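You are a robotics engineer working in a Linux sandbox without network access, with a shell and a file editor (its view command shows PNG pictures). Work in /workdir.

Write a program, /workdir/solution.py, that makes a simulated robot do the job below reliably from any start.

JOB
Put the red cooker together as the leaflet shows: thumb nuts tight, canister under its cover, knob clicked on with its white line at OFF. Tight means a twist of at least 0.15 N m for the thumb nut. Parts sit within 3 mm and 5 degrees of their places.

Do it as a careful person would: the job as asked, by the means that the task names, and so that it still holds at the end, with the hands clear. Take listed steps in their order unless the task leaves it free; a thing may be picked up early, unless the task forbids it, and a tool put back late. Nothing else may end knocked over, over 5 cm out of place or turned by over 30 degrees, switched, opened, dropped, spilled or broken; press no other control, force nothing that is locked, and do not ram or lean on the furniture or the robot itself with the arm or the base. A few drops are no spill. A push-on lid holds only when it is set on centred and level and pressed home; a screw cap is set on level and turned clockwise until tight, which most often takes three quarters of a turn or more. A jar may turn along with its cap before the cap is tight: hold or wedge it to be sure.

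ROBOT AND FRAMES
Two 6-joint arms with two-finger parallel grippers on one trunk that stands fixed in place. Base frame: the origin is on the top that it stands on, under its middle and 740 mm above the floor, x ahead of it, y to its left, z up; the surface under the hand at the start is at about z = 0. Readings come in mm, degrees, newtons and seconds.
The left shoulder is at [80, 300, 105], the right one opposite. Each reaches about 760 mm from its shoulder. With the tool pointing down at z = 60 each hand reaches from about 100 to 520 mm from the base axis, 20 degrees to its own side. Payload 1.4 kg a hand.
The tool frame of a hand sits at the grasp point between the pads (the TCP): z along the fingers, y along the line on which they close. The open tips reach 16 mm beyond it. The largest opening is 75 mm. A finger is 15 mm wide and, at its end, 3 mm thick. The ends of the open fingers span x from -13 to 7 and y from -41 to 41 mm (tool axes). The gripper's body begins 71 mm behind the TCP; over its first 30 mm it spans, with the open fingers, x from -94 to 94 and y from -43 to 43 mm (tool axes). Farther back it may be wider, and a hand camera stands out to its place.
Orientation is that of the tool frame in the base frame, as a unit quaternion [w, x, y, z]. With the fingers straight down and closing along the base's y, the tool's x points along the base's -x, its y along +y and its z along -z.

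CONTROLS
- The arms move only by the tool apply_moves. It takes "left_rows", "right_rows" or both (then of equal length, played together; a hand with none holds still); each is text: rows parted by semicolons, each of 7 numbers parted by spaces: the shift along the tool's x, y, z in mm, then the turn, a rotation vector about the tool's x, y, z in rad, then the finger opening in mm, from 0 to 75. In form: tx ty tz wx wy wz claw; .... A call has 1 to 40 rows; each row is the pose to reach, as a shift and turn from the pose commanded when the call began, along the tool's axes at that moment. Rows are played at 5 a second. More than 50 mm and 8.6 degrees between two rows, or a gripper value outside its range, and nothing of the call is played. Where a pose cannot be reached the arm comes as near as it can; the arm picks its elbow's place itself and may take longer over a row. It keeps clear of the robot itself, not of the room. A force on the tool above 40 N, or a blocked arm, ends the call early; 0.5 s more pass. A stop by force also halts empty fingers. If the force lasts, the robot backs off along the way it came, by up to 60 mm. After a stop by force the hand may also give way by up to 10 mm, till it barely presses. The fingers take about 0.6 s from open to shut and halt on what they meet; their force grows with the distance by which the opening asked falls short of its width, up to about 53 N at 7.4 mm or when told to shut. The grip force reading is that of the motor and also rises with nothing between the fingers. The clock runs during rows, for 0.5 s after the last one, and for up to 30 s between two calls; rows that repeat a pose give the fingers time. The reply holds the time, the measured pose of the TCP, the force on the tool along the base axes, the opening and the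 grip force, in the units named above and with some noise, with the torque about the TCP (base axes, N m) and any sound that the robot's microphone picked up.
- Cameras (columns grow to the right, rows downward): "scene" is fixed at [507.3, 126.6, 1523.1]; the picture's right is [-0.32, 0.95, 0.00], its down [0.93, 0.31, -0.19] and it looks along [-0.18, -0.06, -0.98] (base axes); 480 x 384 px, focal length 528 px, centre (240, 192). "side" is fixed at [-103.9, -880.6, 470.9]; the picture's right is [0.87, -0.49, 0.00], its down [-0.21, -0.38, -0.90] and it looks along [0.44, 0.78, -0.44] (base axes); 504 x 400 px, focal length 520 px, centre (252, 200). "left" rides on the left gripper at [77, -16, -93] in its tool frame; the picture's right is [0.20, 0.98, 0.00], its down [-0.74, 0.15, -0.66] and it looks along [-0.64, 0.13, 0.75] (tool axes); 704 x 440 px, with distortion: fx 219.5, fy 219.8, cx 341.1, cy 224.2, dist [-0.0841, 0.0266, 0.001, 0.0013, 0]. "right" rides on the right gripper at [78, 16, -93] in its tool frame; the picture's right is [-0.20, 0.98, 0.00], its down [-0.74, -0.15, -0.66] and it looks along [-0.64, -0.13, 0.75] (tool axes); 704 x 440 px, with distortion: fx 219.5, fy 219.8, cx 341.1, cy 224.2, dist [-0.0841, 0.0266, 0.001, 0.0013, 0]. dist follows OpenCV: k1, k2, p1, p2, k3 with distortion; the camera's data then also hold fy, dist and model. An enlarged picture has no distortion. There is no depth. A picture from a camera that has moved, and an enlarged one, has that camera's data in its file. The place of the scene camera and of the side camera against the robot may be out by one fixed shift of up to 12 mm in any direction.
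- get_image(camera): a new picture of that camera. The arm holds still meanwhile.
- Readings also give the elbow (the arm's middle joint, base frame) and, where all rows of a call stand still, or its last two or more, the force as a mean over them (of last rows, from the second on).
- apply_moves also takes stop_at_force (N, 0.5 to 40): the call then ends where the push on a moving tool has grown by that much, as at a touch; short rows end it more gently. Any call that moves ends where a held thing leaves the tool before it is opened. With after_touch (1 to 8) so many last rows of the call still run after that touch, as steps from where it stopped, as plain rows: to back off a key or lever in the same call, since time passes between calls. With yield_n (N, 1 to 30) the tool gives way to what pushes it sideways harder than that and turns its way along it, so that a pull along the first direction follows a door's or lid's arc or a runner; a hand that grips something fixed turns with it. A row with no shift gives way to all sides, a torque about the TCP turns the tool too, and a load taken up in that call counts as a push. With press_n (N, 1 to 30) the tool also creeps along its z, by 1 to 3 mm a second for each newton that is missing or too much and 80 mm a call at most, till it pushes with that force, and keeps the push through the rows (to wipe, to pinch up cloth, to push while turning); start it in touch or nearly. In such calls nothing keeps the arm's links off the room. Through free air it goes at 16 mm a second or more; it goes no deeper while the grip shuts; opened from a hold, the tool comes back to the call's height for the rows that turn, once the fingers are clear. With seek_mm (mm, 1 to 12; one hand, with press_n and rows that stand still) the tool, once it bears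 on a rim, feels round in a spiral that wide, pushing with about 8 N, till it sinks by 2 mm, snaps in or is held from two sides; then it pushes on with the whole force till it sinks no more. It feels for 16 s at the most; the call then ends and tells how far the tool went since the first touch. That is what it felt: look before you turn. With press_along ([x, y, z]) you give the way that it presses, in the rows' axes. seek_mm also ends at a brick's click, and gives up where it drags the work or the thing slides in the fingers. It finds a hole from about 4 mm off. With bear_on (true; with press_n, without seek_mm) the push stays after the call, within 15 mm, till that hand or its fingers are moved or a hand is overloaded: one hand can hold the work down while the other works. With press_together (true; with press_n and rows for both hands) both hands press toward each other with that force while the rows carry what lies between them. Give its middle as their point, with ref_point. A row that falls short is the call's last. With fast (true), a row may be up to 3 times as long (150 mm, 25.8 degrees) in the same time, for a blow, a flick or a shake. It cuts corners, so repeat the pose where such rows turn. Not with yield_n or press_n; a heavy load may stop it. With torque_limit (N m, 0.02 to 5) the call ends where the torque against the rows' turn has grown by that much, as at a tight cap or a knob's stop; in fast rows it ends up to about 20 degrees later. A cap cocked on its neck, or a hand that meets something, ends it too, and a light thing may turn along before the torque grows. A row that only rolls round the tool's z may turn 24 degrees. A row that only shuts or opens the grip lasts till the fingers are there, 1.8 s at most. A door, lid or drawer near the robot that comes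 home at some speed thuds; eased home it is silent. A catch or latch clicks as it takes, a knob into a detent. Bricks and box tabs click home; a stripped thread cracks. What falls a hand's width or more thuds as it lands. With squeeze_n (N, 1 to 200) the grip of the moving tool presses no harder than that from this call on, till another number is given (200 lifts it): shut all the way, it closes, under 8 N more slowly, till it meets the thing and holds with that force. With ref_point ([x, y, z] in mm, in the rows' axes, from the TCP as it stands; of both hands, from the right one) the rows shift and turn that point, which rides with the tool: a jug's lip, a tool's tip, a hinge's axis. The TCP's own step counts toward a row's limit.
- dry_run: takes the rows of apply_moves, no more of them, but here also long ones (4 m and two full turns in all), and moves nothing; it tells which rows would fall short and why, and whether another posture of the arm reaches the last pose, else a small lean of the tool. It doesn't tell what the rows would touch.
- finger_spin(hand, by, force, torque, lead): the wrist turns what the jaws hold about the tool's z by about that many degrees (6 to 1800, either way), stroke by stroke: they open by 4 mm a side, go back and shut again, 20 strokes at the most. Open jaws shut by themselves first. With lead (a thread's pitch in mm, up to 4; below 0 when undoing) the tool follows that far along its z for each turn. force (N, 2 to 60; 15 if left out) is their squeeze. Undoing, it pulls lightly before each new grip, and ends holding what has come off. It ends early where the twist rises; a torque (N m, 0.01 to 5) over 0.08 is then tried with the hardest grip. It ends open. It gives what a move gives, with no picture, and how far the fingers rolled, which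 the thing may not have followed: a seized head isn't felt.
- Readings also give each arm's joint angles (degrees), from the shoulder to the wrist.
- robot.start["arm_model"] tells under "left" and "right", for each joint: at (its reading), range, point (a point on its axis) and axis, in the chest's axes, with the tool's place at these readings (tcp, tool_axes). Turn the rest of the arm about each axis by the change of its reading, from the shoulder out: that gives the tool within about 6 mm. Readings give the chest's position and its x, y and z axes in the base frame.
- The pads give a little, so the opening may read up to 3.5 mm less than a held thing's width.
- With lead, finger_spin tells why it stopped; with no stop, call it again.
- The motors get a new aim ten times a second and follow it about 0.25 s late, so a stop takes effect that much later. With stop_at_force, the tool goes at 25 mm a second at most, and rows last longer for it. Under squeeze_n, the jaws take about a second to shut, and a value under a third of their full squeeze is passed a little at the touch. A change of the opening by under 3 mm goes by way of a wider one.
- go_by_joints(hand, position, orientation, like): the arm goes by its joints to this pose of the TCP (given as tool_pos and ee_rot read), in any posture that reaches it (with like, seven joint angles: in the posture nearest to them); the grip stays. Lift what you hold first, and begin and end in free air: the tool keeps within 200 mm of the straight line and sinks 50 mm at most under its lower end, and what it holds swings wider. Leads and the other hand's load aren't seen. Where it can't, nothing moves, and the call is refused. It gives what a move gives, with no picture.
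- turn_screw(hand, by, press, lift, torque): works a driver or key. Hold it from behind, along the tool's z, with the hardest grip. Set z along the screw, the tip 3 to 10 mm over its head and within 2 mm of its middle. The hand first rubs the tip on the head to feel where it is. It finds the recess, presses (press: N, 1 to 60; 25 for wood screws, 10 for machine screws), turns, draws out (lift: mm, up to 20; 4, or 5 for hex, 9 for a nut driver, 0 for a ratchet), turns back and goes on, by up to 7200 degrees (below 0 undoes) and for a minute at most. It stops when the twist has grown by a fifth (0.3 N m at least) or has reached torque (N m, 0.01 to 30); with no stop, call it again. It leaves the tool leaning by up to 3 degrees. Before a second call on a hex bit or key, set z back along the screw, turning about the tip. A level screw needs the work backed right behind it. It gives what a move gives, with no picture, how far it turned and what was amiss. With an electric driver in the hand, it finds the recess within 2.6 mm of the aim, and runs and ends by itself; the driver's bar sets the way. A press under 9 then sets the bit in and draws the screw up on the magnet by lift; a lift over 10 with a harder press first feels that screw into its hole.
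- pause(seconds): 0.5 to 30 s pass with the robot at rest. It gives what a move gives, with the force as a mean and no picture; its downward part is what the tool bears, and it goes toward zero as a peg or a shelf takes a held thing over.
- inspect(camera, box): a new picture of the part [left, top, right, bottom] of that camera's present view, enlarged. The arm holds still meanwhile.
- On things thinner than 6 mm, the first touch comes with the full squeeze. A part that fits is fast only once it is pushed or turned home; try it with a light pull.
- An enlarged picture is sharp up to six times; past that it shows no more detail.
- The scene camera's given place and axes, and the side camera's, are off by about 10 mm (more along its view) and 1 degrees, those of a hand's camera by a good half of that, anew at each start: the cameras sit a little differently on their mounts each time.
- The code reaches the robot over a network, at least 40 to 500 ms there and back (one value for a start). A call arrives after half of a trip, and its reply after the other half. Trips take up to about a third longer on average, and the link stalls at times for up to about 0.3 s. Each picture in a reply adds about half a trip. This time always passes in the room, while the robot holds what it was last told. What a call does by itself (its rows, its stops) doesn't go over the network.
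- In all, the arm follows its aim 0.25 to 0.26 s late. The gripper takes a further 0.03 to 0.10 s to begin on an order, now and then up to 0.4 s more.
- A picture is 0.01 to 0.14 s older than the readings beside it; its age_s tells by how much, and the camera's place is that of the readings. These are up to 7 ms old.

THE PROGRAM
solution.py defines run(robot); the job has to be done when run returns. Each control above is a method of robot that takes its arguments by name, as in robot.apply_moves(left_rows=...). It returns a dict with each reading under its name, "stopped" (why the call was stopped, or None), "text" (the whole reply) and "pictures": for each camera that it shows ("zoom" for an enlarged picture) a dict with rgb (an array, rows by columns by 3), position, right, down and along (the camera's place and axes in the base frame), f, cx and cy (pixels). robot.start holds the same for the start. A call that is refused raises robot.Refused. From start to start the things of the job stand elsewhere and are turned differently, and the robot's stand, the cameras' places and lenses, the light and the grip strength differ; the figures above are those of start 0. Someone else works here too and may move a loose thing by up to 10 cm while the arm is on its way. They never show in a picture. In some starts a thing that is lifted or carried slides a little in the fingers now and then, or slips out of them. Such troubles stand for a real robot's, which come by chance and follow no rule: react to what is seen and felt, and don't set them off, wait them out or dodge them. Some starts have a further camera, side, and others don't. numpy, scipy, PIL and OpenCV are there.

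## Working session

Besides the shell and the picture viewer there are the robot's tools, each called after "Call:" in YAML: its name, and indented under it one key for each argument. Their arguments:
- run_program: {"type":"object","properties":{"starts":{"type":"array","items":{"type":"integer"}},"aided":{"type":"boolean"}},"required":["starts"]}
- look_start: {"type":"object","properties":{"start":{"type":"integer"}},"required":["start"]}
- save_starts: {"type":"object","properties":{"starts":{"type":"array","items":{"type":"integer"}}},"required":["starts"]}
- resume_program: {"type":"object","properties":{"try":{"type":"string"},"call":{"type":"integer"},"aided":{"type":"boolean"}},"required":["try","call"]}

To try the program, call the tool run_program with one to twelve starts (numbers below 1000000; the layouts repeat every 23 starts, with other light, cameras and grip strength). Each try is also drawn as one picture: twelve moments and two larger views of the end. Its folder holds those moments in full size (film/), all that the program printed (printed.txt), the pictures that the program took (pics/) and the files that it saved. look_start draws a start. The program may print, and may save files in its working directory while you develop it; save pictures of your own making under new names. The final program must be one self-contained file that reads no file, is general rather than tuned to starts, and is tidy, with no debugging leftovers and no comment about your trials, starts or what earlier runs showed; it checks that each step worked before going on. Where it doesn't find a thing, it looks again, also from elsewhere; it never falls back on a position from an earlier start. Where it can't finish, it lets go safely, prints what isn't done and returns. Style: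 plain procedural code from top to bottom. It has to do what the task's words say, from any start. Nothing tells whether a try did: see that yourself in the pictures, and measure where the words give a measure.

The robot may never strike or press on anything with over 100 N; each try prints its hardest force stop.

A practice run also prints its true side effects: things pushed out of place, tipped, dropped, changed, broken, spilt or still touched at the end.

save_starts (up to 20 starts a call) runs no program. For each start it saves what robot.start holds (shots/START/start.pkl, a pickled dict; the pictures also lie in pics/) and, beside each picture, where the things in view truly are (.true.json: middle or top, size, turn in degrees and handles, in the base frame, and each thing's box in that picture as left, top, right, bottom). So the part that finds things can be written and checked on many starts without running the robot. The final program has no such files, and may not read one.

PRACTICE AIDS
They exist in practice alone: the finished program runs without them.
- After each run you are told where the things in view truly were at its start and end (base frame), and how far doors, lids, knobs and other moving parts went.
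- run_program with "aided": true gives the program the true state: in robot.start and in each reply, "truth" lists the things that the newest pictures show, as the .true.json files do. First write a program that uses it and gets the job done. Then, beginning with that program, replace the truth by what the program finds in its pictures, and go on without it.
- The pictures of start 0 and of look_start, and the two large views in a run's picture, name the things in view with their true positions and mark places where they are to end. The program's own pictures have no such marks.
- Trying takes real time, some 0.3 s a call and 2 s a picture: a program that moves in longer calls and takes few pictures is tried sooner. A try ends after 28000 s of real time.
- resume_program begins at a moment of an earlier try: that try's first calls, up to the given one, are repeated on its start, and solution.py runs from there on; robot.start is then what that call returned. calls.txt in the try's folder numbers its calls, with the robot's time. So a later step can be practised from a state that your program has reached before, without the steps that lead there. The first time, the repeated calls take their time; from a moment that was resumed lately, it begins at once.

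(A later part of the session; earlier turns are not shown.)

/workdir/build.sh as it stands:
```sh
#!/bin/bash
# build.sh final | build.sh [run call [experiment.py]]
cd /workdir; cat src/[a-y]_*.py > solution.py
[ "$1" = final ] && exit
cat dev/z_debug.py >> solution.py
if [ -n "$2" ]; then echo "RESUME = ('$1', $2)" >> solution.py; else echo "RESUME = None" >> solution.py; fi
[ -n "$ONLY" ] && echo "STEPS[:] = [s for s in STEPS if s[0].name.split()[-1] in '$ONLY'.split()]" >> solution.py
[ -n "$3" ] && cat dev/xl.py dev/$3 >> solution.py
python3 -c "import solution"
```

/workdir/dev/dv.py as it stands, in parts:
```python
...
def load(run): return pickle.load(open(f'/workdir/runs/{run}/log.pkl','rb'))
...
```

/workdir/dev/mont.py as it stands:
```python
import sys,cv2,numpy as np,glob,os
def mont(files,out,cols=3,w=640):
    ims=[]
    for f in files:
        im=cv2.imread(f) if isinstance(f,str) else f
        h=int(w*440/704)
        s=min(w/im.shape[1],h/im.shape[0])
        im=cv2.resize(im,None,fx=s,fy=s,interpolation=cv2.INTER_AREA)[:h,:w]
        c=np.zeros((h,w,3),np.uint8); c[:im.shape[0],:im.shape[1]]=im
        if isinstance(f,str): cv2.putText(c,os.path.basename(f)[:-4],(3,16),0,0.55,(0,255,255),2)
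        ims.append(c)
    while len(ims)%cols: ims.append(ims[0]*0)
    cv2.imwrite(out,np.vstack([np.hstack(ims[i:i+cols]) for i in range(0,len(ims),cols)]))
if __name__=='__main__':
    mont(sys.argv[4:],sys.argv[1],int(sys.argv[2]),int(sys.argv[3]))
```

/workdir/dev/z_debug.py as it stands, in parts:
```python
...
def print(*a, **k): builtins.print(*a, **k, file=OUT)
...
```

Call:
save_starts:
  starts: [161,162,163,164,165,166,167,168,169,170,171,172,173,174,175,176,177,178,179,180]

```text
shots/161: start.pkl, pics/000_scene.true.json, pics/000_right.true.json, pics/000_left.true.json, pics/000_side.true.json
shots/162: start.pkl, pics/000_scene.true.json, pics/000_right.true.json, pics/000_left.true.json, pics/000_side.true.json
shots/163: start.pkl, pics/000_scene.true.json, pics/000_right.true.json, pics/000_left.true.json, pics/000_side.true.json
shots/164: start.pkl, pics/000_scene.true.json, pics/000_right.true.json, pics/000_left.true.json, pics/000_side.true.json
shots/165: start.pkl, pics/000_scene.true.json, pics/000_right.true.json, pics/000_left.true.json, pics/000_side.true.json
shots/166: start.pkl, pics/000_scene.true.json, pics/000_right.true.json, pics/000_left.true.json, pics/000_side.true.json
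shots/167: start.pkl, pics/000_scene.true.json, pics/000_right.true.json, pics/000_left.true.json, pics/000_side.true.json
shots/168: start.pkl, pics/000_scene.true.json, pics/000_right.true.json, pics/000_left.true.json, pics/000_side.true.json
shots/169: start.pkl, pics/000_scene.true.json, pics/000_right.true.json, pics/000_left.true.json, pics/000_side.true.json
shots/170: start.pkl, pics/000_scene.true.json, pics/000_right.true.json, pics/000_left.true.json, pics/000_side.true.json
shots/171: start.pkl, pics/000_scene.true.json, pics/000_right.true.json, pics/000_left.true.json, pics/000_side.true.json
shots/172: start.pkl, pics/000_scene.true.json, pics/000_right.true.json, pics/000_left.true.json, pics/000_side.true.json
shots/173: start.pkl, pics/000_scene.true.json, pics/000_right.true.json, pics/000_left.true.json, pics/000_side.true.json
shots/174: start.pkl, pics/000_scene.true.json, pics/000_right.true.json, pics/000_left.true.json, pics/000_side.true.json
shots/175: start.pkl, pics/000_scene.true.json, pics/000_right.true.json, pics/000_left.true.json, pics/000_side.true.json
shots/176: start.pkl, pics/000_scene.true.json, pics/000_right.true.json, pics/000_left.true.json, pics/000_side.true.json
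shots/177: start.pkl, pics/000_scene.true.json, pics/000_right.true.json, pics/000_left.true.json, pics/000_side.true.json
shots/178: start.pkl, pics/000_scene.true.json, pics/000_right.true.json, pics/000_left.true.json, pics/000_side.true.json
shots/179: start.pkl, pics/000_scene.true.json, pics/000_right.true.json, pics/000_left.true.json, pics/000_side.true.json
shots/180: start.pkl, pics/000_scene.true.json, pics/000_right.true.json, pics/000_left.true.json, pics/000_side.true.json
```

Call:
save_starts:
  starts: [181,182,183,184,185,186,187,188,189,190,191,192,193,194,195,196,197,198,199,200]

```text
shots/181: start.pkl, pics/000_scene.true.json, pics/000_right.true.json, pics/000_left.true.json, pics/000_side.true.json
shots/182: start.pkl, pics/000_scene.true.json, pics/000_right.true.json, pics/000_left.true.json, pics/000_side.true.json
shots/183: start.pkl, pics/000_scene.true.json, pics/000_right.true.json, pics/000_left.true.json, pics/000_side.true.json
shots/184: start.pkl, pics/000_scene.true.json, pics/000_right.true.json, pics/000_left.true.json, pics/000_side.true.json
shots/185: start.pkl, pics/000_scene.true.json, pics/000_right.true.json, pics/000_left.true.json, pics/000_side.true.json
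shots/186: start.pkl, pics/000_scene.true.json, pics/000_right.true.json, pics/000_left.true.json, pics/000_side.true.json
shots/187: start.pkl, pics/000_scene.true.json, pics/000_right.true.json, pics/000_left.true.json, pics/000_side.true.json
shots/188: start.pkl, pics/000_scene.true.json, pics/000_right.true.json, pics/000_left.true.json, pics/000_side.true.json
shots/189: start.pkl, pics/000_scene.true.json, pics/000_right.true.json, pics/000_left.true.json, pics/000_side.true.json
shots/190: start.pkl, pics/000_scene.true.json, pics/000_right.true.json, pics/000_left.true.json, pics/000_side.true.json
shots/191: start.pkl, pics/000_scene.true.json, pics/000_right.true.json, pics/000_left.true.json, pics/000_side.true.json
shots/192: start.pkl, pics/000_scene.true.json, pics/000_right.true.json, pics/000_left.true.json, pics/000_side.true.json
shots/193: start.pkl, pics/000_scene.true.json, pics/000_right.true.json, pics/000_left.true.json, pics/000_side.true.json
shots/194: start.pkl, pics/000_scene.true.json, pics/000_right.true.json, pics/000_left.true.json, pics/000_side.true.json
shots/195: start.pkl, pics/000_scene.true.json, pics/000_right.true.json, pics/000_left.true.json, pics/000_side.true.json
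shots/196: start.pkl, pics/000_scene.true.json, pics/000_right.true.json, pics/000_left.true.json, pics/000_side.true.json
shots/197: start.pkl, pics/000_scene.true.json, pics/000_right.true.json, pics/000_left.true.json, pics/000_side.true.json
shots/198: start.pkl, pics/000_scene.true.json, pics/000_right.true.json, pics/000_left.true.json, pics/000_side.true.json
shots/199: start.pkl, pics/000_scene.true.json, pics/000_right.true.json, pics/000_left.true.json, pics/000_side.true.json
shots/200: start.pkl, pics/000_scene.true.json, pics/000_right.true.json, pics/000_left.true.json, pics/000_side.true.json
```

Call:
save_starts:
  starts: [201,202,203,204,205,206,207,208,209,210,211,212,213,214,215,216,217,218,219,220]

```text
shots/201: start.pkl, pics/000_scene.true.json, pics/000_right.true.json, pics/000_left.true.json, pics/000_side.true.json
shots/202: start.pkl, pics/000_scene.true.json, pics/000_right.true.json, pics/000_left.true.json, pics/000_side.true.json
shots/203: start.pkl, pics/000_scene.true.json, pics/000_right.true.json, pics/000_left.true.json, pics/000_side.true.json
shots/204: start.pkl, pics/000_scene.true.json, pics/000_right.true.json, pics/000_left.true.json, pics/000_side.true.json
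shots/205: start.pkl, pics/000_scene.true.json, pics/000_right.true.json, pics/000_left.true.json, pics/000_side.true.json
shots/206: start.pkl, pics/000_scene.true.json, pics/000_right.true.json, pics/000_left.true.json, pics/000_side.true.json
shots/207: start.pkl, pics/000_scene.true.json, pics/000_right.true.json, pics/000_left.true.json, pics/000_side.true.json
shots/208: start.pkl, pics/000_scene.true.json, pics/000_right.true.json, pics/000_left.true.json, pics/000_side.true.json
shots/209: start.pkl, pics/000_scene.true.json, pics/000_right.true.json, pics/000_left.true.json, pics/000_side.true.json
shots/210: start.pkl, pics/000_scene.true.json, pics/000_right.true.json, pics/000_left.true.json, pics/000_side.true.json
shots/211: start.pkl, pics/000_scene.true.json, pics/000_right.true.json, pics/000_left.true.json, pics/000_side.true.json
shots/212: start.pkl, pics/000_scene.true.json, pics/000_right.true.json, pics/000_left.true.json, pics/000_side.true.json
shots/213: start.pkl, pics/000_scene.true.json, pics/000_right.true.json, pics/000_left.true.json, pics/000_side.true.json
shots/214: start.pkl, pics/000_scene.true.json, pics/000_right.true.json, pics/000_left.true.json, pics/000_side.true.json
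shots/215: start.pkl, pics/000_scene.true.json, pics/000_right.true.json, pics/000_left.true.json, pics/000_side.true.json
shots/216: start.pkl, pics/000_scene.true.json, pics/000_right.true.json, pics/000_left.true.json, pics/000_side.true.json
shots/217: start.pkl, pics/000_scene.true.json, pics/000_right.true.json, pics/000_left.true.json, pics/000_side.true.json
shots/218: start.pkl, pics/000_scene.true.json, pics/000_right.true.json, pics/000_left.true.json, pics/000_side.true.json
shots/219: start.pkl, pics/000_scene.true.json, pics/000_right.true.json, pics/000_left.true.json, pics/000_side.true.json
shots/220: start.pkl, pics/000_scene.true.json, pics/000_right.true.json, pics/000_left.true.json, pics/000_side.true.json
```

```bash
cd /workdir/dev && python3 - <<'EOF'
import cv2,glob,json,numpy as np
from mont import mont
ims=[cv2.imread('../shots/19/pics/000_side.png'),cv2.imread(glob.glob('../runs/*start108/pics/000_side.png')[0])]
R=[]
for n in range(161,221):
    p=json.load(open(f'../shots/{n}/pics/000_scene.json'))
    im=cv2.imread(f'../shots/{n}/pics/000_scene.png'); l=cv2.imread(f'../shots/{n}/pics/000_left.png'); r=cv2.imread(f'../shots/{n}/pics/000_right.png')
    R.append((n,np.round(p['position']),np.degrees(np.arccos(-p['along'][2])),p['f'],np.median(im),np.median(l),np.median(r)))
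for r in sorted(R,key=lambda r:-r[2])[:10]:
    print(r[0],r[0]%23,r[1],np.round(r[2:])); im=cv2.imread(f'../shots/{r[0]}/pics/000_scene.png'); cv2.putText(im,str(r[0]),(5,30),0,1,(0,255,255),2); ims.append(im)
print('dark',[(r[0],r[0]%23,*map(int,r[4:])) for r in sorted(R,key=lambda r:min(r[4:]))[:4]])
print('bright',[(r[0],r[0]%23,*map(int,r[4:])) for r in sorted(R,key=lambda r:-max(r[4:]))[:4]])
mont(ims,'/workdir/tmp/a.png',4,480)
EOF
tail -n +10 ../tmp/s1.txt; tail -n +10 ../tmp/s2.txt
```

```text
169 8 [-167.  515.  902.] [ 35. 363. 134. 122. 116.]
211 4 [-136.   49. 1165.] [ 22. 472. 130. 145. 145.]
174 13 [ 604.  368. 1162.] [ 21. 430. 144. 131. 156.]
189 5 [-204.  -15. 1482.] [ 20. 528. 128. 118. 107.]
218 11 [ 565.  335. 1076.] [ 20. 388. 114. 121. 133.]
216 9 [  54. -339. 1108.] [ 20. 418. 141. 138. 143.]
180 19 [-183.   51. 1468.] [ 19. 528. 130. 132. 157.]
215 8 [ -66.  432. 1402.] [ 19. 483. 158. 155. 134.]
162 1 [-1.650e+02  1.000e+00  1.476e+03] [ 19. 517. 117. 102.  95.]
192 8 [ -66.  416. 1407.] [ 19. 484. 136. 173. 117.]
dark [(162, 1, 117, 102, 95), (164, 3, 128, 105, 137), (168, 7, 118, 105, 128), (202, 18, 117, 106, 152)]
bright [(173, 12, 159, 158, 192), (178, 17, 143, 142, 182), (219, 12, 175, 145, 134), (165, 4, 174, 136, 158)]
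9 29s pan:L1/5 nut:R0/20 s150 ~nut:R9/40 nut:R0/10 s150 base:L0/15 ring:R0/15 cap:R0/10 pron:R1/10 pron:R1/10 pron:R2/25 pron:R2/20 knob:R1/0 cani:R3/5 cove:R0/5
10 22s pan:L1/15 nut:R1/30 s90 nut:R3/35 s90 base:L0/10 ring:L0/-5 cap:L0/10 pron:L2/25 pron:L3/15 pron:L4/20 pron:R2/25 pron:R2/25 knob:R2/5 cani:R3/10 cove:R0/15
20 35s pan:L1/0 nut:R2/30 s60 ~nut:R2/5 nut:L0/5 s150 base:L3/35 ring:L0/5 cap:L3/-5 pron:L1/15 pron:L3/5 pron:L2/30 pron:L3/10 pron:L1/25 knob:R1/5 cani:R3/10 cove:R0/15
21 23s pan:L1/0 nut:R2/35 s75 ~nut:R2/5 nut:L0/10 s150 base:L0/0 ring:L0/5 cap:L0/10 pron:L3/15 pron:L3/5 pron:L2/35 pron:L2/25 knob:R1/5 cani:R2/15 cove:R0/15
22 28s pan:L1/0 nut:R2/35 s60 ~nut:R2/5 nut:L0/10 s150 base:L0/5 ring:L0/10 cap:L1/-15 pron:L1/15 pron:L3/-5 pron:L1/25 pron:R3/35 pron:L3/5 ~knob:R3/5 knob:R0/5 cani:R2/15 cove:R1/20
```

View /workdir/tmp/a.png

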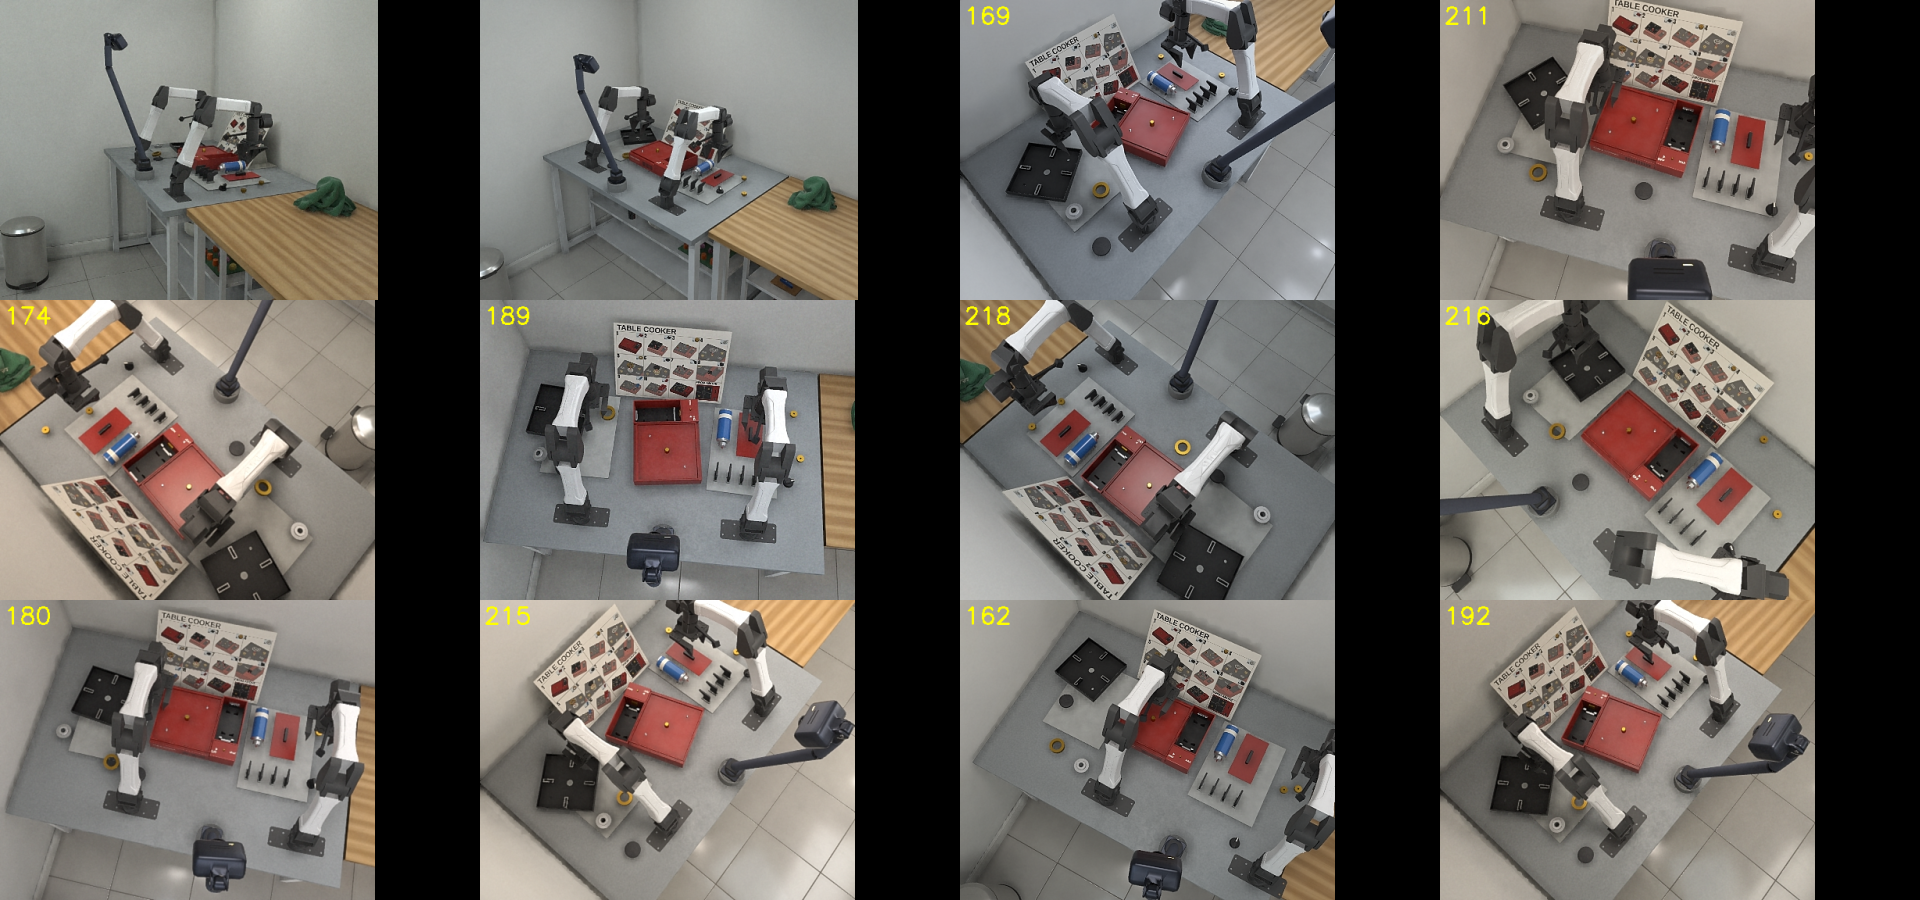

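```bash
cd /workdir && ./build.sh && rm -rf src_032 && cp -r src src_032
```

```text
(no output)
```

Call:
run_program:
  starts: [154,169,211,174,216,218,162,164,168,173,178,189]
  aided: true

```text
start 154: the program ran to its end; ended at 1839 s after 805 calls; force stops 0; side effects: none; picture: runs/035_start154/film.png
truly, at the start (base frame, mm): red cooker middle [358.0, 27.0, 42.0], turned -93.0 degrees; drip pan middle [505.0, 410.0, 19.0], turned 58.0 degrees; burner base middle [217.0, 478.0, 21.0], turned -137.0 degrees; flame ring middle [268.0, 238.0, 15.0], turned -179.0 degrees; burner cap middle [131.0, 207.0, 8.0], turned 166.0 degrees; pot prong middle [252.0, -209.0, 34.0], turned -178.0 degrees; pot prong middle [253.0, -256.0, 34.0], turned -178.0 degrees; pot prong middle [255.0, -303.0, 34.0], turned -178.0 degrees; pot prong middle [256.0, -350.0, 34.0], turned -178.0 degrees; blue gas canister middle [420.0, -215.0, 37.0], turned -88.0 degrees; canister cover middle [423.0, -318.0, 21.0], turned -88.0 degrees; thumb nut middle [387.0, -514.0, 9.0], turned 130.0 degrees; thumb nut middle [510.0, -427.0, 17.0], turned 15.0 degrees; control knob middle [323.0, -413.0, 21.0], turned 52.0 degrees; grey draining board middle [375.0, 353.0, 4.0], turned -90.0 degrees; slotted draining board middle [358.0, -305.0, 13.0], turned -88.0 degrees
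truly, at the end (base frame, mm): red cooker middle [357.0, 27.0, 42.0], turned -93.0 degrees; drip pan middle [360.0, 74.0, 71.0], turned -93.0 degrees; burner base middle [360.0, 74.0, 76.0], turned 145.0 degrees; flame ring middle [361.0, 74.0, 88.0], turned 118.0 degrees; burner cap middle [361.0, 75.0, 97.0], turned 34.0 degrees; pot prong middle [364.0, 141.0, 89.0], turned 87.0 degrees; pot prong middle [295.0, 78.0, 89.0], turned 177.0 degrees; pot prong middle [357.0, 8.0, 89.0], turned -92.0 degrees; pot prong middle [427.0, 71.0, 89.0], turned -3.0 degrees; blue gas canister middle [381.0, -87.0, 41.0], turned -93.0 degrees; canister cover middle [382.0, -87.0, 79.0], turned 87.0 degrees; thumb nut middle [418.0, 8.0, 72.0], turned -151.0 degrees; thumb nut middle [301.0, 139.0, 72.0], turned 74.0 degrees; control knob middle [258.0, -80.0, 86.0], turned -94.0 degrees; grey draining board middle [375.0, 353.0, 4.0], turned -90.0 degrees; slotted draining board middle [358.0, -305.0, 13.0], turned -88.0 degrees

start 169: the program ran to its end; ended at 2148 s after 937 calls; force stops 0; side effects: none; picture: runs/035_start169/film.png
truly, at the start (base frame, mm): red cooker middle [345.0, 33.0, 42.0], turned 18.0 degrees; drip pan middle [455.0, 415.0, 19.0], turned 35.0 degrees; burner base middle [255.0, 441.0, 21.0], turned -90.0 degrees; flame ring middle [253.0, 327.0, 15.0], turned -111.0 degrees; burner cap middle [108.0, 452.0, 8.0], turned -137.0 degrees; pot prong middle [272.0, -187.0, 34.0], turned 180.0 degrees; pot prong middle [272.0, -234.0, 34.0], turned 180.0 degrees; pot prong middle [272.0, -281.0, 34.0], turned 180.0 degrees; pot prong middle [272.0, -328.0, 34.0], turned 180.0 degrees; blue gas canister middle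 [440.0, -199.0, 37.0], turned -90.0 degrees; canister cover middle [440.0, -302.0, 21.0], turned -90.0 degrees; thumb nut middle [296.0, -449.0, 9.0], turned 99.0 degrees; thumb nut middle [592.0, -354.0, 9.0], turned 87.0 degrees; control knob middle [196.0, -398.0, 19.0], turned 75.0 degrees; grey draining board middle [375.0, 353.0, 4.0], turned -90.0 degrees; slotted draining board middle [375.0, -287.0, 13.0], turned -90.0 degrees
truly, at the end (base frame, mm): red cooker middle [344.0, 34.0, 42.0], turned 18.0 degrees; drip pan middle [300.0, 19.0, 71.0], turned 18.0 degrees; burner base middle [299.0, 19.0, 76.0], turned -177.0 degrees; flame ring middle [300.0, 18.0, 88.0], turned 177.0 degrees; burner cap middle [300.0, 18.0, 97.0], turned 69.0 degrees; pot prong middle [280.0, 82.0, 89.0], turned 108.0 degrees; pot prong middle [237.0, -1.0, 89.0], turned -162.0 degrees; pot prong middle [320.0, -45.0, 89.0], turned -72.0 degrees; pot prong middle [363.0, 39.0, 89.0], turned 18.0 degrees; blue gas canister middle [443.0, 93.0, 41.0], turned 18.0 degrees; canister cover middle [442.0, 96.0, 79.0], turned -162.0 degrees; thumb nut middle [259.0, -59.0, 72.0], turned -164.0 degrees; thumb nut middle [340.0, 97.0, 72.0], turned 139.0 degrees; control knob middle [479.0, -21.0, 86.0], turned 18.0 degrees; grey draining board middle [375.0, 353.0, 4.0], turned -90.0 degrees; slotted draining board middle [375.0, -287.0, 13.0], turned -90.0 degrees

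start 211: the program ran to its end; ended at 2089 s after 881 calls; force stops 1, the hardest at 40 N; side effects: none; picture: runs/035_start211/film.png
truly, at the start (base frame, mm): red cooker middle [391.0, 138.0, 42.0], turned -94.0 degrees; drip pan middle [446.0, 533.0, 19.0], turned 140.0 degrees; burner base middle [218.0, 583.0, 21.0], turned 14.0 degrees; flame ring middle [157.0, 450.0, 7.0], turned 144.0 degrees; burner cap middle [185.0, 97.0, 8.0], turned -118.0 degrees; pot prong middle [272.0, -87.0, 34.0], turned 180.0 degrees; pot prong middle [272.0, -134.0, 34.0], turned 180.0 degrees; pot prong middle [272.0, -181.0, 34.0], turned 180.0 degrees; pot prong middle [272.0, -228.0, 34.0], turned 180.0 degrees; blue gas canister middle [440.0, -99.0, 37.0], turned -90.0 degrees; canister cover middle [440.0, -202.0, 21.0], turned -90.0 degrees; thumb nut middle [436.0, -401.0, 9.0], turned -9.0 degrees; thumb nut middle [572.0, -349.0, 9.0], turned 0.0 degrees; control knob middle [227.0, -306.0, 21.0], turned -174.0 degrees; slotted draining board middle [375.0, -187.0, 13.0], turned -90.0 degrees; grey draining board middle [370.0, 455.0, 4.0], turned -90.0 degrees
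truly, at the end (base frame, mm): red cooker middle [390.0, 139.0, 42.0], turned -94.0 degrees; drip pan middle [392.0, 187.0, 71.0], turned 86.0 degrees; burner base middle [393.0, 186.0, 76.0], turned -72.0 degrees; flame ring middle [392.0, 187.0, 88.0], turned 112.0 degrees; burner cap middle [392.0, 187.0, 97.0], turned -34.0 degrees; pot prong middle [397.0, 253.0, 89.0], turned 85.0 degrees; pot prong middle [326.0, 191.0, 89.0], turned 176.0 degrees; pot prong middle [458.0, 182.0, 89.0], turned -4.0 degrees; pot prong middle [388.0, 120.0, 89.0], turned -94.0 degrees; blue gas canister middle [414.0, 25.0, 41.0], turned -94.0 degrees; canister cover middle [414.0, 25.0, 79.0], turned -94.0 degrees; thumb nut middle [336.0, 252.0, 72.0], turned 146.0 degrees; thumb nut middle [451.0, 120.0, 72.0], turned 124.0 degrees; control knob middle [289.0, 34.0, 86.0], turned -94.0 degrees; grey draining board middle [371.0, 455.0, 4.0], turned -90.0 degrees; slotted draining board middle [375.0, -187.0, 13.0], turned -90.0 degrees

start 174: the program ran to its end; ended at 1750 s after 835 calls; force stops 0; side effects: none; picture: runs/035_start174/film.png
truly, at the start (base frame, mm): red cooker middle [383.0, 129.0, 42.0], turned -94.0 degrees; drip pan middle [456.0, 493.0, 19.0], turned -18.0 degrees; burner base middle [226.0, 530.0, 21.0], turned 154.0 degrees; flame ring middle [195.0, 349.0, 13.0], turned -109.0 degrees; burner cap middle [148.0, 187.0, 8.0], turned -89.0 degrees; pot prong middle [272.0, -87.0, 34.0], turned 180.0 degrees; pot prong middle [272.0, -134.0, 34.0], turned 180.0 degrees; pot prong middle [272.0, -181.0, 34.0], turned 180.0 degrees; pot prong middle [272.0, -228.0, 34.0], turned 180.0 degrees; blue gas canister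 middle [440.0, -99.0, 37.0], turned -90.0 degrees; canister cover middle [440.0, -202.0, 21.0], turned -90.0 degrees; thumb nut middle [431.0, -302.0, 17.0], turned 28.0 degrees; thumb nut middle [594.0, -357.0, 9.0], turned -142.0 degrees; control knob middle [188.0, -355.0, 13.0], turned 136.0 degrees; slotted draining board middle [375.0, -187.0, 13.0], turned -90.0 degrees; grey draining board middle [375.0, 453.0, 4.0], turned -90.0 degrees
truly, at the end (base frame, mm): red cooker middle [381.0, 128.0, 42.0], turned -95.0 degrees; drip pan middle [384.0, 175.0, 71.0], turned -95.0 degrees; burner base middle [385.0, 175.0, 76.0], turned 89.0 degrees; flame ring middle [385.0, 176.0, 88.0], turned 52.0 degrees; burner cap middle [385.0, 176.0, 97.0], turned -112.0 degrees; pot prong middle [390.0, 241.0, 89.0], turned 85.0 degrees; pot prong middle [379.0, 109.0, 89.0], turned -94.0 degrees; pot prong middle [451.0, 169.0, 89.0], turned -5.0 degrees; pot prong middle [318.0, 180.0, 89.0], turned 176.0 degrees; blue gas canister middle [403.0, 13.0, 41.0], turned -95.0 degrees; canister cover middle [401.0, 13.0, 79.0], turned -95.0 degrees; thumb nut middle [442.0, 107.0, 72.0], turned 78.0 degrees; thumb nut middle [329.0, 242.0, 72.0], turned 20.0 degrees; control knob middle [279.0, 24.0, 86.0], turned -95.0 degrees; grey draining board middle [375.0, 453.0, 4.0], turned -90.0 degrees; slotted draining board middle [375.0, -187.0, 13.0], turned -90.0 degrees

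start 216: the program ran to its end; ended at 1778 s after 797 calls; force stops 0; side effects: none; picture: runs/035_start216/film.png
truly, at the start (base frame, mm): red cooker middle [364.0, -77.0, 42.0], turned -88.0 degrees; drip pan middle [450.0, 286.0, 19.0], turned -97.0 degrees; burner base middle [217.0, 333.0, 21.0], turned -174.0 degrees; flame ring middle [197.0, 164.0, 14.0], turned -1.0 degrees; burner cap middle [132.0, -31.0, 8.0], turned -17.0 degrees; pot prong middle [272.0, -287.0, 34.0], turned 180.0 degrees; pot prong middle [272.0, -334.0, 34.0], turned 180.0 degrees; pot prong middle [272.0, -381.0, 34.0], turned 180.0 degrees; pot prong middle [272.0, -428.0, 34.0], turned 180.0 degrees; blue gas canister middle [440.0, -299.0, 37.0], turned -90.0 degrees; canister cover middle [440.0, -402.0, 21.0], turned -90.0 degrees; thumb nut middle [513.0, -561.0, 9.0], turned 138.0 degrees; thumb nut middle [691.0, -371.0, 9.0], turned 84.0 degrees; control knob middle [318.0, -523.0, 20.0], turned -109.0 degrees; grey draining board middle [368.0, 247.0, 4.0], turned -87.0 degrees; slotted draining board middle [375.0, -387.0, 13.0], turned -90.0 degrees
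truly, at the end (base frame, mm): red cooker middle [364.0, -78.0, 42.0], turned -88.0 degrees; drip pan middle [362.0, -32.0, 71.0], turned -88.0 degrees; burner base middle [362.0, -30.0, 76.0], turned 35.0 degrees; flame ring middle [362.0, -30.0, 88.0], turned 106.0 degrees; burner cap middle [362.0, -30.0, 97.0], turned -57.0 degrees; pot prong middle [359.0, 35.0, 89.0], turned 92.0 degrees; pot prong middle [295.0, -34.0, 89.0], turned -177.0 degrees; pot prong middle [364.0, -98.0, 89.0], turned -88.0 degrees; pot prong middle [428.0, -29.0, 89.0], turned 3.0 degrees; blue gas canister middle [398.0, -188.0, 41.0], turned -88.0 degrees; canister cover middle [399.0, -189.0, 79.0], turned 92.0 degrees; thumb nut middle [427.0, -90.0, 72.0], turned -174.0 degrees; thumb nut middle [298.0, 29.0, 72.0], turned 142.0 degrees; control knob middle [276.0, -193.0, 86.0], turned -88.0 degrees; grey draining board middle [368.0, 247.0, 4.0], turned -87.0 degrees; slotted draining board middle [375.0, -387.0, 13.0], turned -90.0 degrees

start 218: the program ran to its end; ended at 1833 s after 813 calls; force stops 0; side effects: none; picture: runs/035_start218/film.png
truly, at the start (base frame, mm): red cooker middle [395.0, 136.0, 42.0], turned -87.0 degrees; drip pan middle [480.0, 480.0, 19.0], turned 101.0 degrees; burner base middle [206.0, 529.0, 21.0], turned -94.0 degrees; flame ring middle [191.0, 169.0, 7.0], turned 77.0 degrees; burner cap middle [196.0, 332.0, 13.0], turned 124.0 degrees; pot prong middle [272.0, -87.0, 34.0], turned 180.0 degrees; pot prong middle [272.0, -134.0, 34.0], turned 180.0 degrees; pot prong middle [272.0, -181.0, 34.0], turned 180.0 degrees; pot prong middle [272.0, -228.0, 34.0], turned 180.0 degrees; blue gas canister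 middle [440.0, -99.0, 37.0], turned -90.0 degrees; canister cover middle [440.0, -202.0, 21.0], turned -90.0 degrees; thumb nut middle [361.0, -308.0, 17.0], turned -176.0 degrees; thumb nut middle [509.0, -312.0, 17.0], turned 86.0 degrees; control knob middle [192.0, -367.0, 13.0], turned 120.0 degrees; slotted draining board middle [375.0, -187.0, 13.0], turned -90.0 degrees; grey draining board middle [375.0, 453.0, 4.0], turned -90.0 degrees
truly, at the end (base frame, mm): red cooker middle [395.0, 136.0, 42.0], turned -87.0 degrees; drip pan middle [392.0, 184.0, 71.0], turned 93.0 degrees; burner base middle [393.0, 184.0, 76.0], turned -176.0 degrees; flame ring middle [393.0, 185.0, 88.0], turned 154.0 degrees; burner cap middle [393.0, 184.0, 97.0], turned 149.0 degrees; pot prong middle [388.0, 250.0, 89.0], turned 93.0 degrees; pot prong middle [458.0, 187.0, 89.0], turned 4.0 degrees; pot prong middle [326.0, 180.0, 89.0], turned -177.0 degrees; pot prong middle [396.0, 118.0, 89.0], turned -87.0 degrees; blue gas canister middle [433.0, 26.0, 41.0], turned -87.0 degrees; canister cover middle [433.0, 25.0, 79.0], turned -87.0 degrees; thumb nut middle [327.0, 242.0, 72.0], turned -16.0 degrees; thumb nut middle [458.0, 125.0, 72.0], turned -143.0 degrees; control knob middle [309.0, 19.0, 86.0], turned -87.0 degrees; grey draining board middle [375.0, 453.0, 4.0], turned -90.0 degrees; slotted draining board middle [375.0, -187.0, 13.0], turned -90.0 degrees

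start 162: the program ran to its end; ended at 1745 s after 825 calls; force stops 0; side effects: none; picture: runs/035_start162/film.png
truly, at the start (base frame, mm): red cooker middle [395.0, 238.0, 42.0], turned -90.0 degrees; drip pan middle [494.0, 626.0, 19.0], turned -11.0 degrees; burner base middle [117.0, 446.0, 13.0], turned 100.0 degrees; flame ring middle [144.0, 574.0, 7.0], turned -97.0 degrees; burner cap middle [322.0, 640.0, 16.0], turned 104.0 degrees; pot prong middle [272.0, 13.0, 34.0], turned 180.0 degrees; pot prong middle [272.0, -34.0, 34.0], turned 180.0 degrees; pot prong middle [272.0, -81.0, 34.0], turned 180.0 degrees; pot prong middle [272.0, -128.0, 34.0], turned 180.0 degrees; blue gas canister middle [440.0, 1.0, 37.0], turned -90.0 degrees; canister cover middle [440.0, -102.0, 21.0], turned -90.0 degrees; thumb nut middle [387.0, -266.0, 9.0], turned 84.0 degrees; thumb nut middle [414.0, -311.0, 9.0], turned -90.0 degrees; control knob middle [126.0, -185.0, 13.0], turned -180.0 degrees; slotted draining board middle [375.0, -87.0, 13.0], turned -90.0 degrees; cooker leaflet middle [650.0, 233.0, 133.0], turned -90.0 degrees
truly, at the end (base frame, mm): red cooker middle [394.0, 239.0, 42.0], turned -89.0 degrees; drip pan middle [393.0, 285.0, 71.0], turned -89.0 degrees; burner base middle [393.0, 285.0, 76.0], turned 19.0 degrees; flame ring middle [393.0, 284.0, 88.0], turned -177.0 degrees; burner cap middle [393.0, 284.0, 97.0], turned 44.0 degrees; pot prong middle [392.0, 350.0, 89.0], turned 91.0 degrees; pot prong middle [460.0, 285.0, 89.0], turned 1.0 degrees; pot prong middle [327.0, 284.0, 89.0], turned -179.0 degrees; pot prong middle [394.0, 218.0, 89.0], turned -88.0 degrees; blue gas canister middle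 [427.0, 127.0, 41.0], turned -89.0 degrees; canister cover middle [428.0, 126.0, 79.0], turned -89.0 degrees; thumb nut middle [331.0, 347.0, 72.0], turned 159.0 degrees; thumb nut middle [456.0, 224.0, 72.0], turned 22.0 degrees; control knob middle [303.0, 125.0, 86.0], turned -89.0 degrees; grey draining board middle [375.0, 553.0, 4.0], turned -90.0 degrees; green t-shirt middle [564.0, -585.0, 35.0], its own corners (two of the hem, then the upper outer ends) [[483.0, -580.0, 2.0], [559.0, -562.0, 1.0], [580.0, -683.0, 1.0], [503.0, -512.0, 3.0]], the middle of its top edge [656.0, -638.0, 2.0], 17% lying open

start 164: the program ran to its end; ended at 1810 s after 750 calls; force stops 0; side effects: none; picture: runs/035_start164/film.png
truly, at the start (base frame, mm): red cooker middle [266.0, 35.0, 42.0], turned 4.0 degrees; drip pan middle [428.0, 418.0, 19.0], turned -99.0 degrees; burner base middle [261.0, 489.0, 19.0], turned -76.0 degrees; flame ring middle [237.0, 378.0, 15.0], turned 79.0 degrees; burner cap middle [209.0, 288.0, 16.0], turned -74.0 degrees; pot prong middle [271.0, -174.0, 34.0], turned 178.0 degrees; pot prong middle [270.0, -221.0, 34.0], turned 178.0 degrees; pot prong middle [268.0, -268.0, 34.0], turned 178.0 degrees; pot prong middle [267.0, -315.0, 34.0], turned 178.0 degrees; blue gas canister middle [439.0, -192.0, 37.0], turned -92.0 degrees; canister cover middle [459.0, -351.0, 21.0], turned -89.0 degrees; thumb nut middle [424.0, -503.0, 9.0], turned 150.0 degrees; thumb nut middle [586.0, -445.0, 9.0], turned -101.0 degrees; control knob middle [198.0, -393.0, 21.0], turned -7.0 degrees; grey draining board middle [364.0, 345.0, 4.0], turned -94.0 degrees; slotted draining board middle [371.0, -278.0, 13.0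], turned -92.0 degrees
truly, at the end (base frame, mm): red cooker middle [266.0, 35.0, 42.0], turned 4.0 degrees; drip pan middle [220.0, 31.0, 71.0], turned -176.0 degrees; burner base middle [219.0, 31.0, 76.0], turned 138.0 degrees; flame ring middle [220.0, 31.0, 88.0], turned -37.0 degrees; burner cap middle [220.0, 31.0, 97.0], turned -144.0 degrees; pot prong middle [215.0, 97.0, 89.0], turned 94.0 degrees; pot prong middle [154.0, 26.0, 89.0], turned -176.0 degrees; pot prong middle [224.0, -35.0, 89.0], turned -86.0 degrees; pot prong middle [286.0, 36.0, 89.0], turned 4.0 degrees; blue gas canister middle [375.0, 76.0, 41.0], turned 4.0 degrees; canister cover middle [376.0, 73.0, 79.0], turned 4.0 degrees; thumb nut middle [162.0, -35.0, 72.0], turned -113.0 degrees; thumb nut middle [276.0, 98.0, 72.0], turned -54.0 degrees; control knob middle [384.0, -49.0, 86.0], turned 4.0 degrees; grey draining board middle [364.0, 345.0, 4.0], turned -94.0 degrees; slotted draining board middle [371.0, -278.0, 13.0], turned -92.0 degrees

start 168: the program ran to its end; ended at 1690 s after 803 calls; force stops 0; side effects: none; picture: runs/035_start168/film.png
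truly, at the start (base frame, mm): red cooker middle [397.0, 226.0, 42.0], turned -92.0 degrees; drip pan middle [442.0, 627.0, 19.0], turned 6.0 degrees; burner base middle [124.0, 684.0, 13.0], turned 83.0 degrees; flame ring middle [73.0, 547.0, 7.0], turned -121.0 degrees; burner cap middle [178.0, 295.0, 8.0], turned 165.0 degrees; pot prong middle [250.0, 14.0, 34.0], turned 178.0 degrees; pot prong middle [248.0, -33.0, 34.0], turned 178.0 degrees; pot prong middle [247.0, -80.0, 34.0], turned 178.0 degrees; pot prong middle [246.0, -127.0, 34.0], turned 178.0 degrees; blue gas canister middle [417.0, -3.0, 37.0], turned -92.0 degrees; canister cover middle [456.0, -104.0, 21.0], turned 84.0 degrees; thumb nut middle [405.0, -197.0, 17.0], turned 42.0 degrees; thumb nut middle [431.0, -311.0, 9.0], turned -66.0 degrees; control knob middle [234.0, -229.0, 18.0], turned 65.0 degrees; cooker leaflet middle [643.0, 256.0, 133.0], turned -90.0 degrees; slotted draining board middle [350.0, -89.0, 13.0], turned -92.0 degrees
truly, at the end (base frame, mm): red cooker middle [395.0, 226.0, 42.0], turned -92.0 degrees; drip pan middle [397.0, 274.0, 71.0], turned -92.0 degrees; burner cap middle [396.0, 275.0, 97.0], turned -18.0 degrees; pot prong middle [398.0, 340.0, 89.0], turned 88.0 degrees; pot prong middle [330.0, 276.0, 89.0], turned 179.0 degrees; pot prong middle [463.0, 271.0, 89.0], turned -2.0 degrees; pot prong middle [395.0, 208.0, 89.0], turned -91.0 degrees; blue gas canister middle [421.0, 114.0, 41.0], turned -92.0 degrees; canister cover middle [424.0, 113.0, 79.0], turned -92.0 degrees; thumb nut middle [337.0, 337.0, 72.0], turned 100.0 degrees; thumb nut middle [457.0, 210.0, 72.0], turned -77.0 degrees; control knob middle [299.0, 117.0, 86.0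], turned -91.0 degrees; grey draining board middle [354.0, 543.0, 4.0], turned -89.0 degrees; green t-shirt middle [564.0, -585.0, 35.0], its own corners (two of the hem, then the upper outer ends) [[483.0, -580.0, 2.0], [559.0, -562.0, 1.0], [580.0, -683.0, 1.0], [503.0, -512.0, 3.0]], the middle of its top edge [656.0, -638.0, 2.0], 17% lying open

start 173: the program ran to its end; ended at 2218 s after 875 calls; force stops 0; side effects: none; picture: runs/035_start173/film.png
truly, at the start (base frame, mm): red cooker middle [388.0, 26.0, 42.0], turned -90.0 degrees; drip pan middle [442.0, 438.0, 19.0], turned -90.0 degrees; burner base middle [160.0, 204.0, 13.0], turned -173.0 degrees; flame ring middle [198.0, 449.0, 15.0], turned -39.0 degrees; burner cap middle [194.0, 65.0, 8.0], turned -27.0 degrees; pot prong middle [272.0, -187.0, 34.0], turned 180.0 degrees; pot prong middle [272.0, -234.0, 34.0], turned 180.0 degrees; pot prong middle [272.0, -281.0, 34.0], turned 180.0 degrees; pot prong middle [272.0, -328.0, 34.0], turned 180.0 degrees; blue gas canister middle [440.0, -199.0, 37.0], turned -90.0 degrees; canister cover middle [440.0, -302.0, 21.0], turned -90.0 degrees; thumb nut middle [405.0, -461.0, 9.0], turned -90.0 degrees; thumb nut middle [491.0, -434.0, 13.0], turned -2.0 degrees; control knob middle [349.0, -389.0, 21.0], turned 65.0 degrees; slotted draining board middle [375.0, -287.0, 13.0], turned -90.0 degrees; grey draining board middle [340.0, 362.0, 4.0], turned -92.0 degrees
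truly, at the end (base frame, mm): red cooker middle [387.0, 26.0, 42.0], turned -90.0 degrees; drip pan middle [388.0, 73.0, 71.0], turned -90.0 degrees; burner base middle [388.0, 73.0, 76.0], turned 160.0 degrees; flame ring middle [388.0, 73.0, 88.0], turned -132.0 degrees; burner cap middle [388.0, 73.0, 97.0], turned 30.0 degrees; pot prong middle [322.0, 73.0, 89.0], turned 179.0 degrees; pot prong middle [388.0, 139.0, 89.0], turned 90.0 degrees; pot prong middle [388.0, 7.0, 89.0], turned -89.0 degrees; pot prong middle [455.0, 73.0, 89.0], turned -1.0 degrees; blue gas canister middle [419.0, -86.0, 41.0], turned -90.0 degrees; canister cover middle [418.0, -86.0, 79.0], turned 90.0 degrees; thumb nut middle [449.0, 11.0, 72.0], turned -56.0 degrees; thumb nut middle [326.0, 136.0, 72.0], turned 117.0 degrees; control knob middle [294.0, -85.0, 86.0], turned -91.0 degrees; grey draining board middle [340.0, 362.0, 4.0], turned -92.0 degrees; slotted draining board middle [375.0, -286.0, 13.0], turned -90.0 degrees

start 178: the program ran to its end; ended at 2315 s after 899 calls; force stops 0; side effects: none; picture: runs/035_start178/film.png
truly, at the start (base frame, mm): red cooker middle [401.0, 27.0, 42.0], turned -94.0 degrees; drip pan middle [498.0, 408.0, 19.0], turned 89.0 degrees; burner base middle [244.0, 249.0, 21.0], turned 25.0 degrees; flame ring middle [193.0, 438.0, 14.0], turned -118.0 degrees; burner cap middle [172.0, 38.0, 8.0], turned -108.0 degrees; pot prong middle [272.0, -187.0, 34.0], turned 180.0 degrees; pot prong middle [272.0, -234.0, 34.0], turned 180.0 degrees; pot prong middle [272.0, -281.0, 34.0], turned 180.0 degrees; pot prong middle [272.0, -328.0, 34.0], turned 180.0 degrees; blue gas canister middle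 [440.0, -199.0, 37.0], turned -90.0 degrees; canister cover middle [440.0, -302.0, 21.0], turned -90.0 degrees; thumb nut middle [410.0, -436.0, 13.0], turned -2.0 degrees; thumb nut middle [639.0, -365.0, 9.0], turned 142.0 degrees; control knob middle [225.0, -424.0, 19.0], turned 174.0 degrees; slotted draining board middle [375.0, -287.0, 13.0], turned -90.0 degrees; grey draining board middle [366.0, 354.0, 4.0], turned -92.0 degrees
truly, at the end (base frame, mm): red cooker middle [401.0, 27.0, 42.0], turned -94.0 degrees; drip pan middle [404.0, 73.0, 71.0], turned 86.0 degrees; burner base middle [404.0, 74.0, 76.0], turned -84.0 degrees; flame ring middle [404.0, 75.0, 88.0], turned 70.0 degrees; burner cap middle [404.0, 76.0, 97.0], turned -76.0 degrees; pot prong middle [408.0, 139.0, 89.0], turned 86.0 degrees; pot prong middle [338.0, 77.0, 89.0], turned 175.0 degrees; pot prong middle [470.0, 69.0, 89.0], turned -4.0 degrees; pot prong middle [400.0, 7.0, 89.0], turned -95.0 degrees; blue gas canister middle [426.0, -87.0, 41.0], turned -94.0 degrees; canister cover middle [424.0, -87.0, 79.0], turned 86.0 degrees; thumb nut middle [346.0, 140.0, 72.0], turned 100.0 degrees; thumb nut middle [462.0, 8.0, 72.0], turned 173.0 degrees; control knob middle [301.0, -79.0, 86.0], turned -93.0 degrees; grey draining board middle [366.0, 354.0, 4.0], turned -92.0 degrees; slotted draining board middle [375.0, -287.0, 13.0], turned -90.0 degrees

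start 189: the program ran to its end; ended at 1838 s after 880 calls; force stops 0; side effects: none; picture: runs/035_start189/film.png
truly, at the start (base frame, mm): red cooker middle [359.0, 21.0, 42.0], turned 7.0 degrees; drip pan middle [450.0, 447.0, 19.0], turned -4.0 degrees; burner base middle [271.0, 490.0, 19.0], turned -165.0 degrees; flame ring middle [466.0, 262.0, 15.0], turned -51.0 degrees; burner cap middle [227.0, 394.0, 16.0], turned 178.0 degrees; pot prong middle [262.0, -172.0, 34.0], turned 178.0 degrees; pot prong middle [260.0, -219.0, 34.0], turned 178.0 degrees; pot prong middle [258.0, -266.0, 34.0], turned 178.0 degrees; pot prong middle [256.0, -313.0, 34.0], turned 178.0 degrees; blue gas canister middle [429.0, -191.0, 37.0], turned -92.0 degrees; canister cover middle [425.0, -294.0, 21.0], turned -92.0 degrees; thumb nut middle [348.0, -485.0, 9.0], turned -57.0 degrees; thumb nut middle [531.0, -463.0, 9.0], turned -67.0 degrees; control knob middle [253.0, -442.0, 13.0], turned 109.0 degrees; slotted draining board middle [361.0, -276.0, 13.0], turned -92.0 degrees; grey draining board middle [375.0, 353.0, 4.0], turned -90.0 degrees
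truly, at the end (base frame, mm): red cooker middle [358.0, 22.0, 42.0], turned 7.0 degrees; drip pan middle [312.0, 16.0, 71.0], turned 7.0 degrees; burner base middle [312.0, 16.0, 76.0], turned 72.0 degrees; flame ring middle [312.0, 16.0, 88.0], turned -90.0 degrees; burner cap middle [311.0, 15.0, 97.0], turned 79.0 degrees; pot prong middle [304.0, 82.0, 89.0], turned 97.0 degrees; pot prong middle [246.0, 8.0, 89.0], turned -173.0 degrees; pot prong middle [320.0, -50.0, 89.0], turned -83.0 degrees; pot prong middle [378.0, 24.0, 89.0], turned 7.0 degrees; blue gas canister middle [465.0, 64.0, 41.0], turned 7.0 degrees; canister cover middle [465.0, 65.0, 79.0], turned 7.0 degrees; thumb nut middle [257.0, -53.0, 72.0], turned 15.0 degrees; thumb nut middle [365.0, 85.0, 72.0], turned 1.0 degrees; control knob middle [480.0, -57.0, 86.0], turned 7.0 degrees; grey draining board middle [375.0, 353.0, 4.0], turned -90.0 degrees; slotted draining board middle [361.0, -277.0, 13.0], turned -92.0 degrees
```

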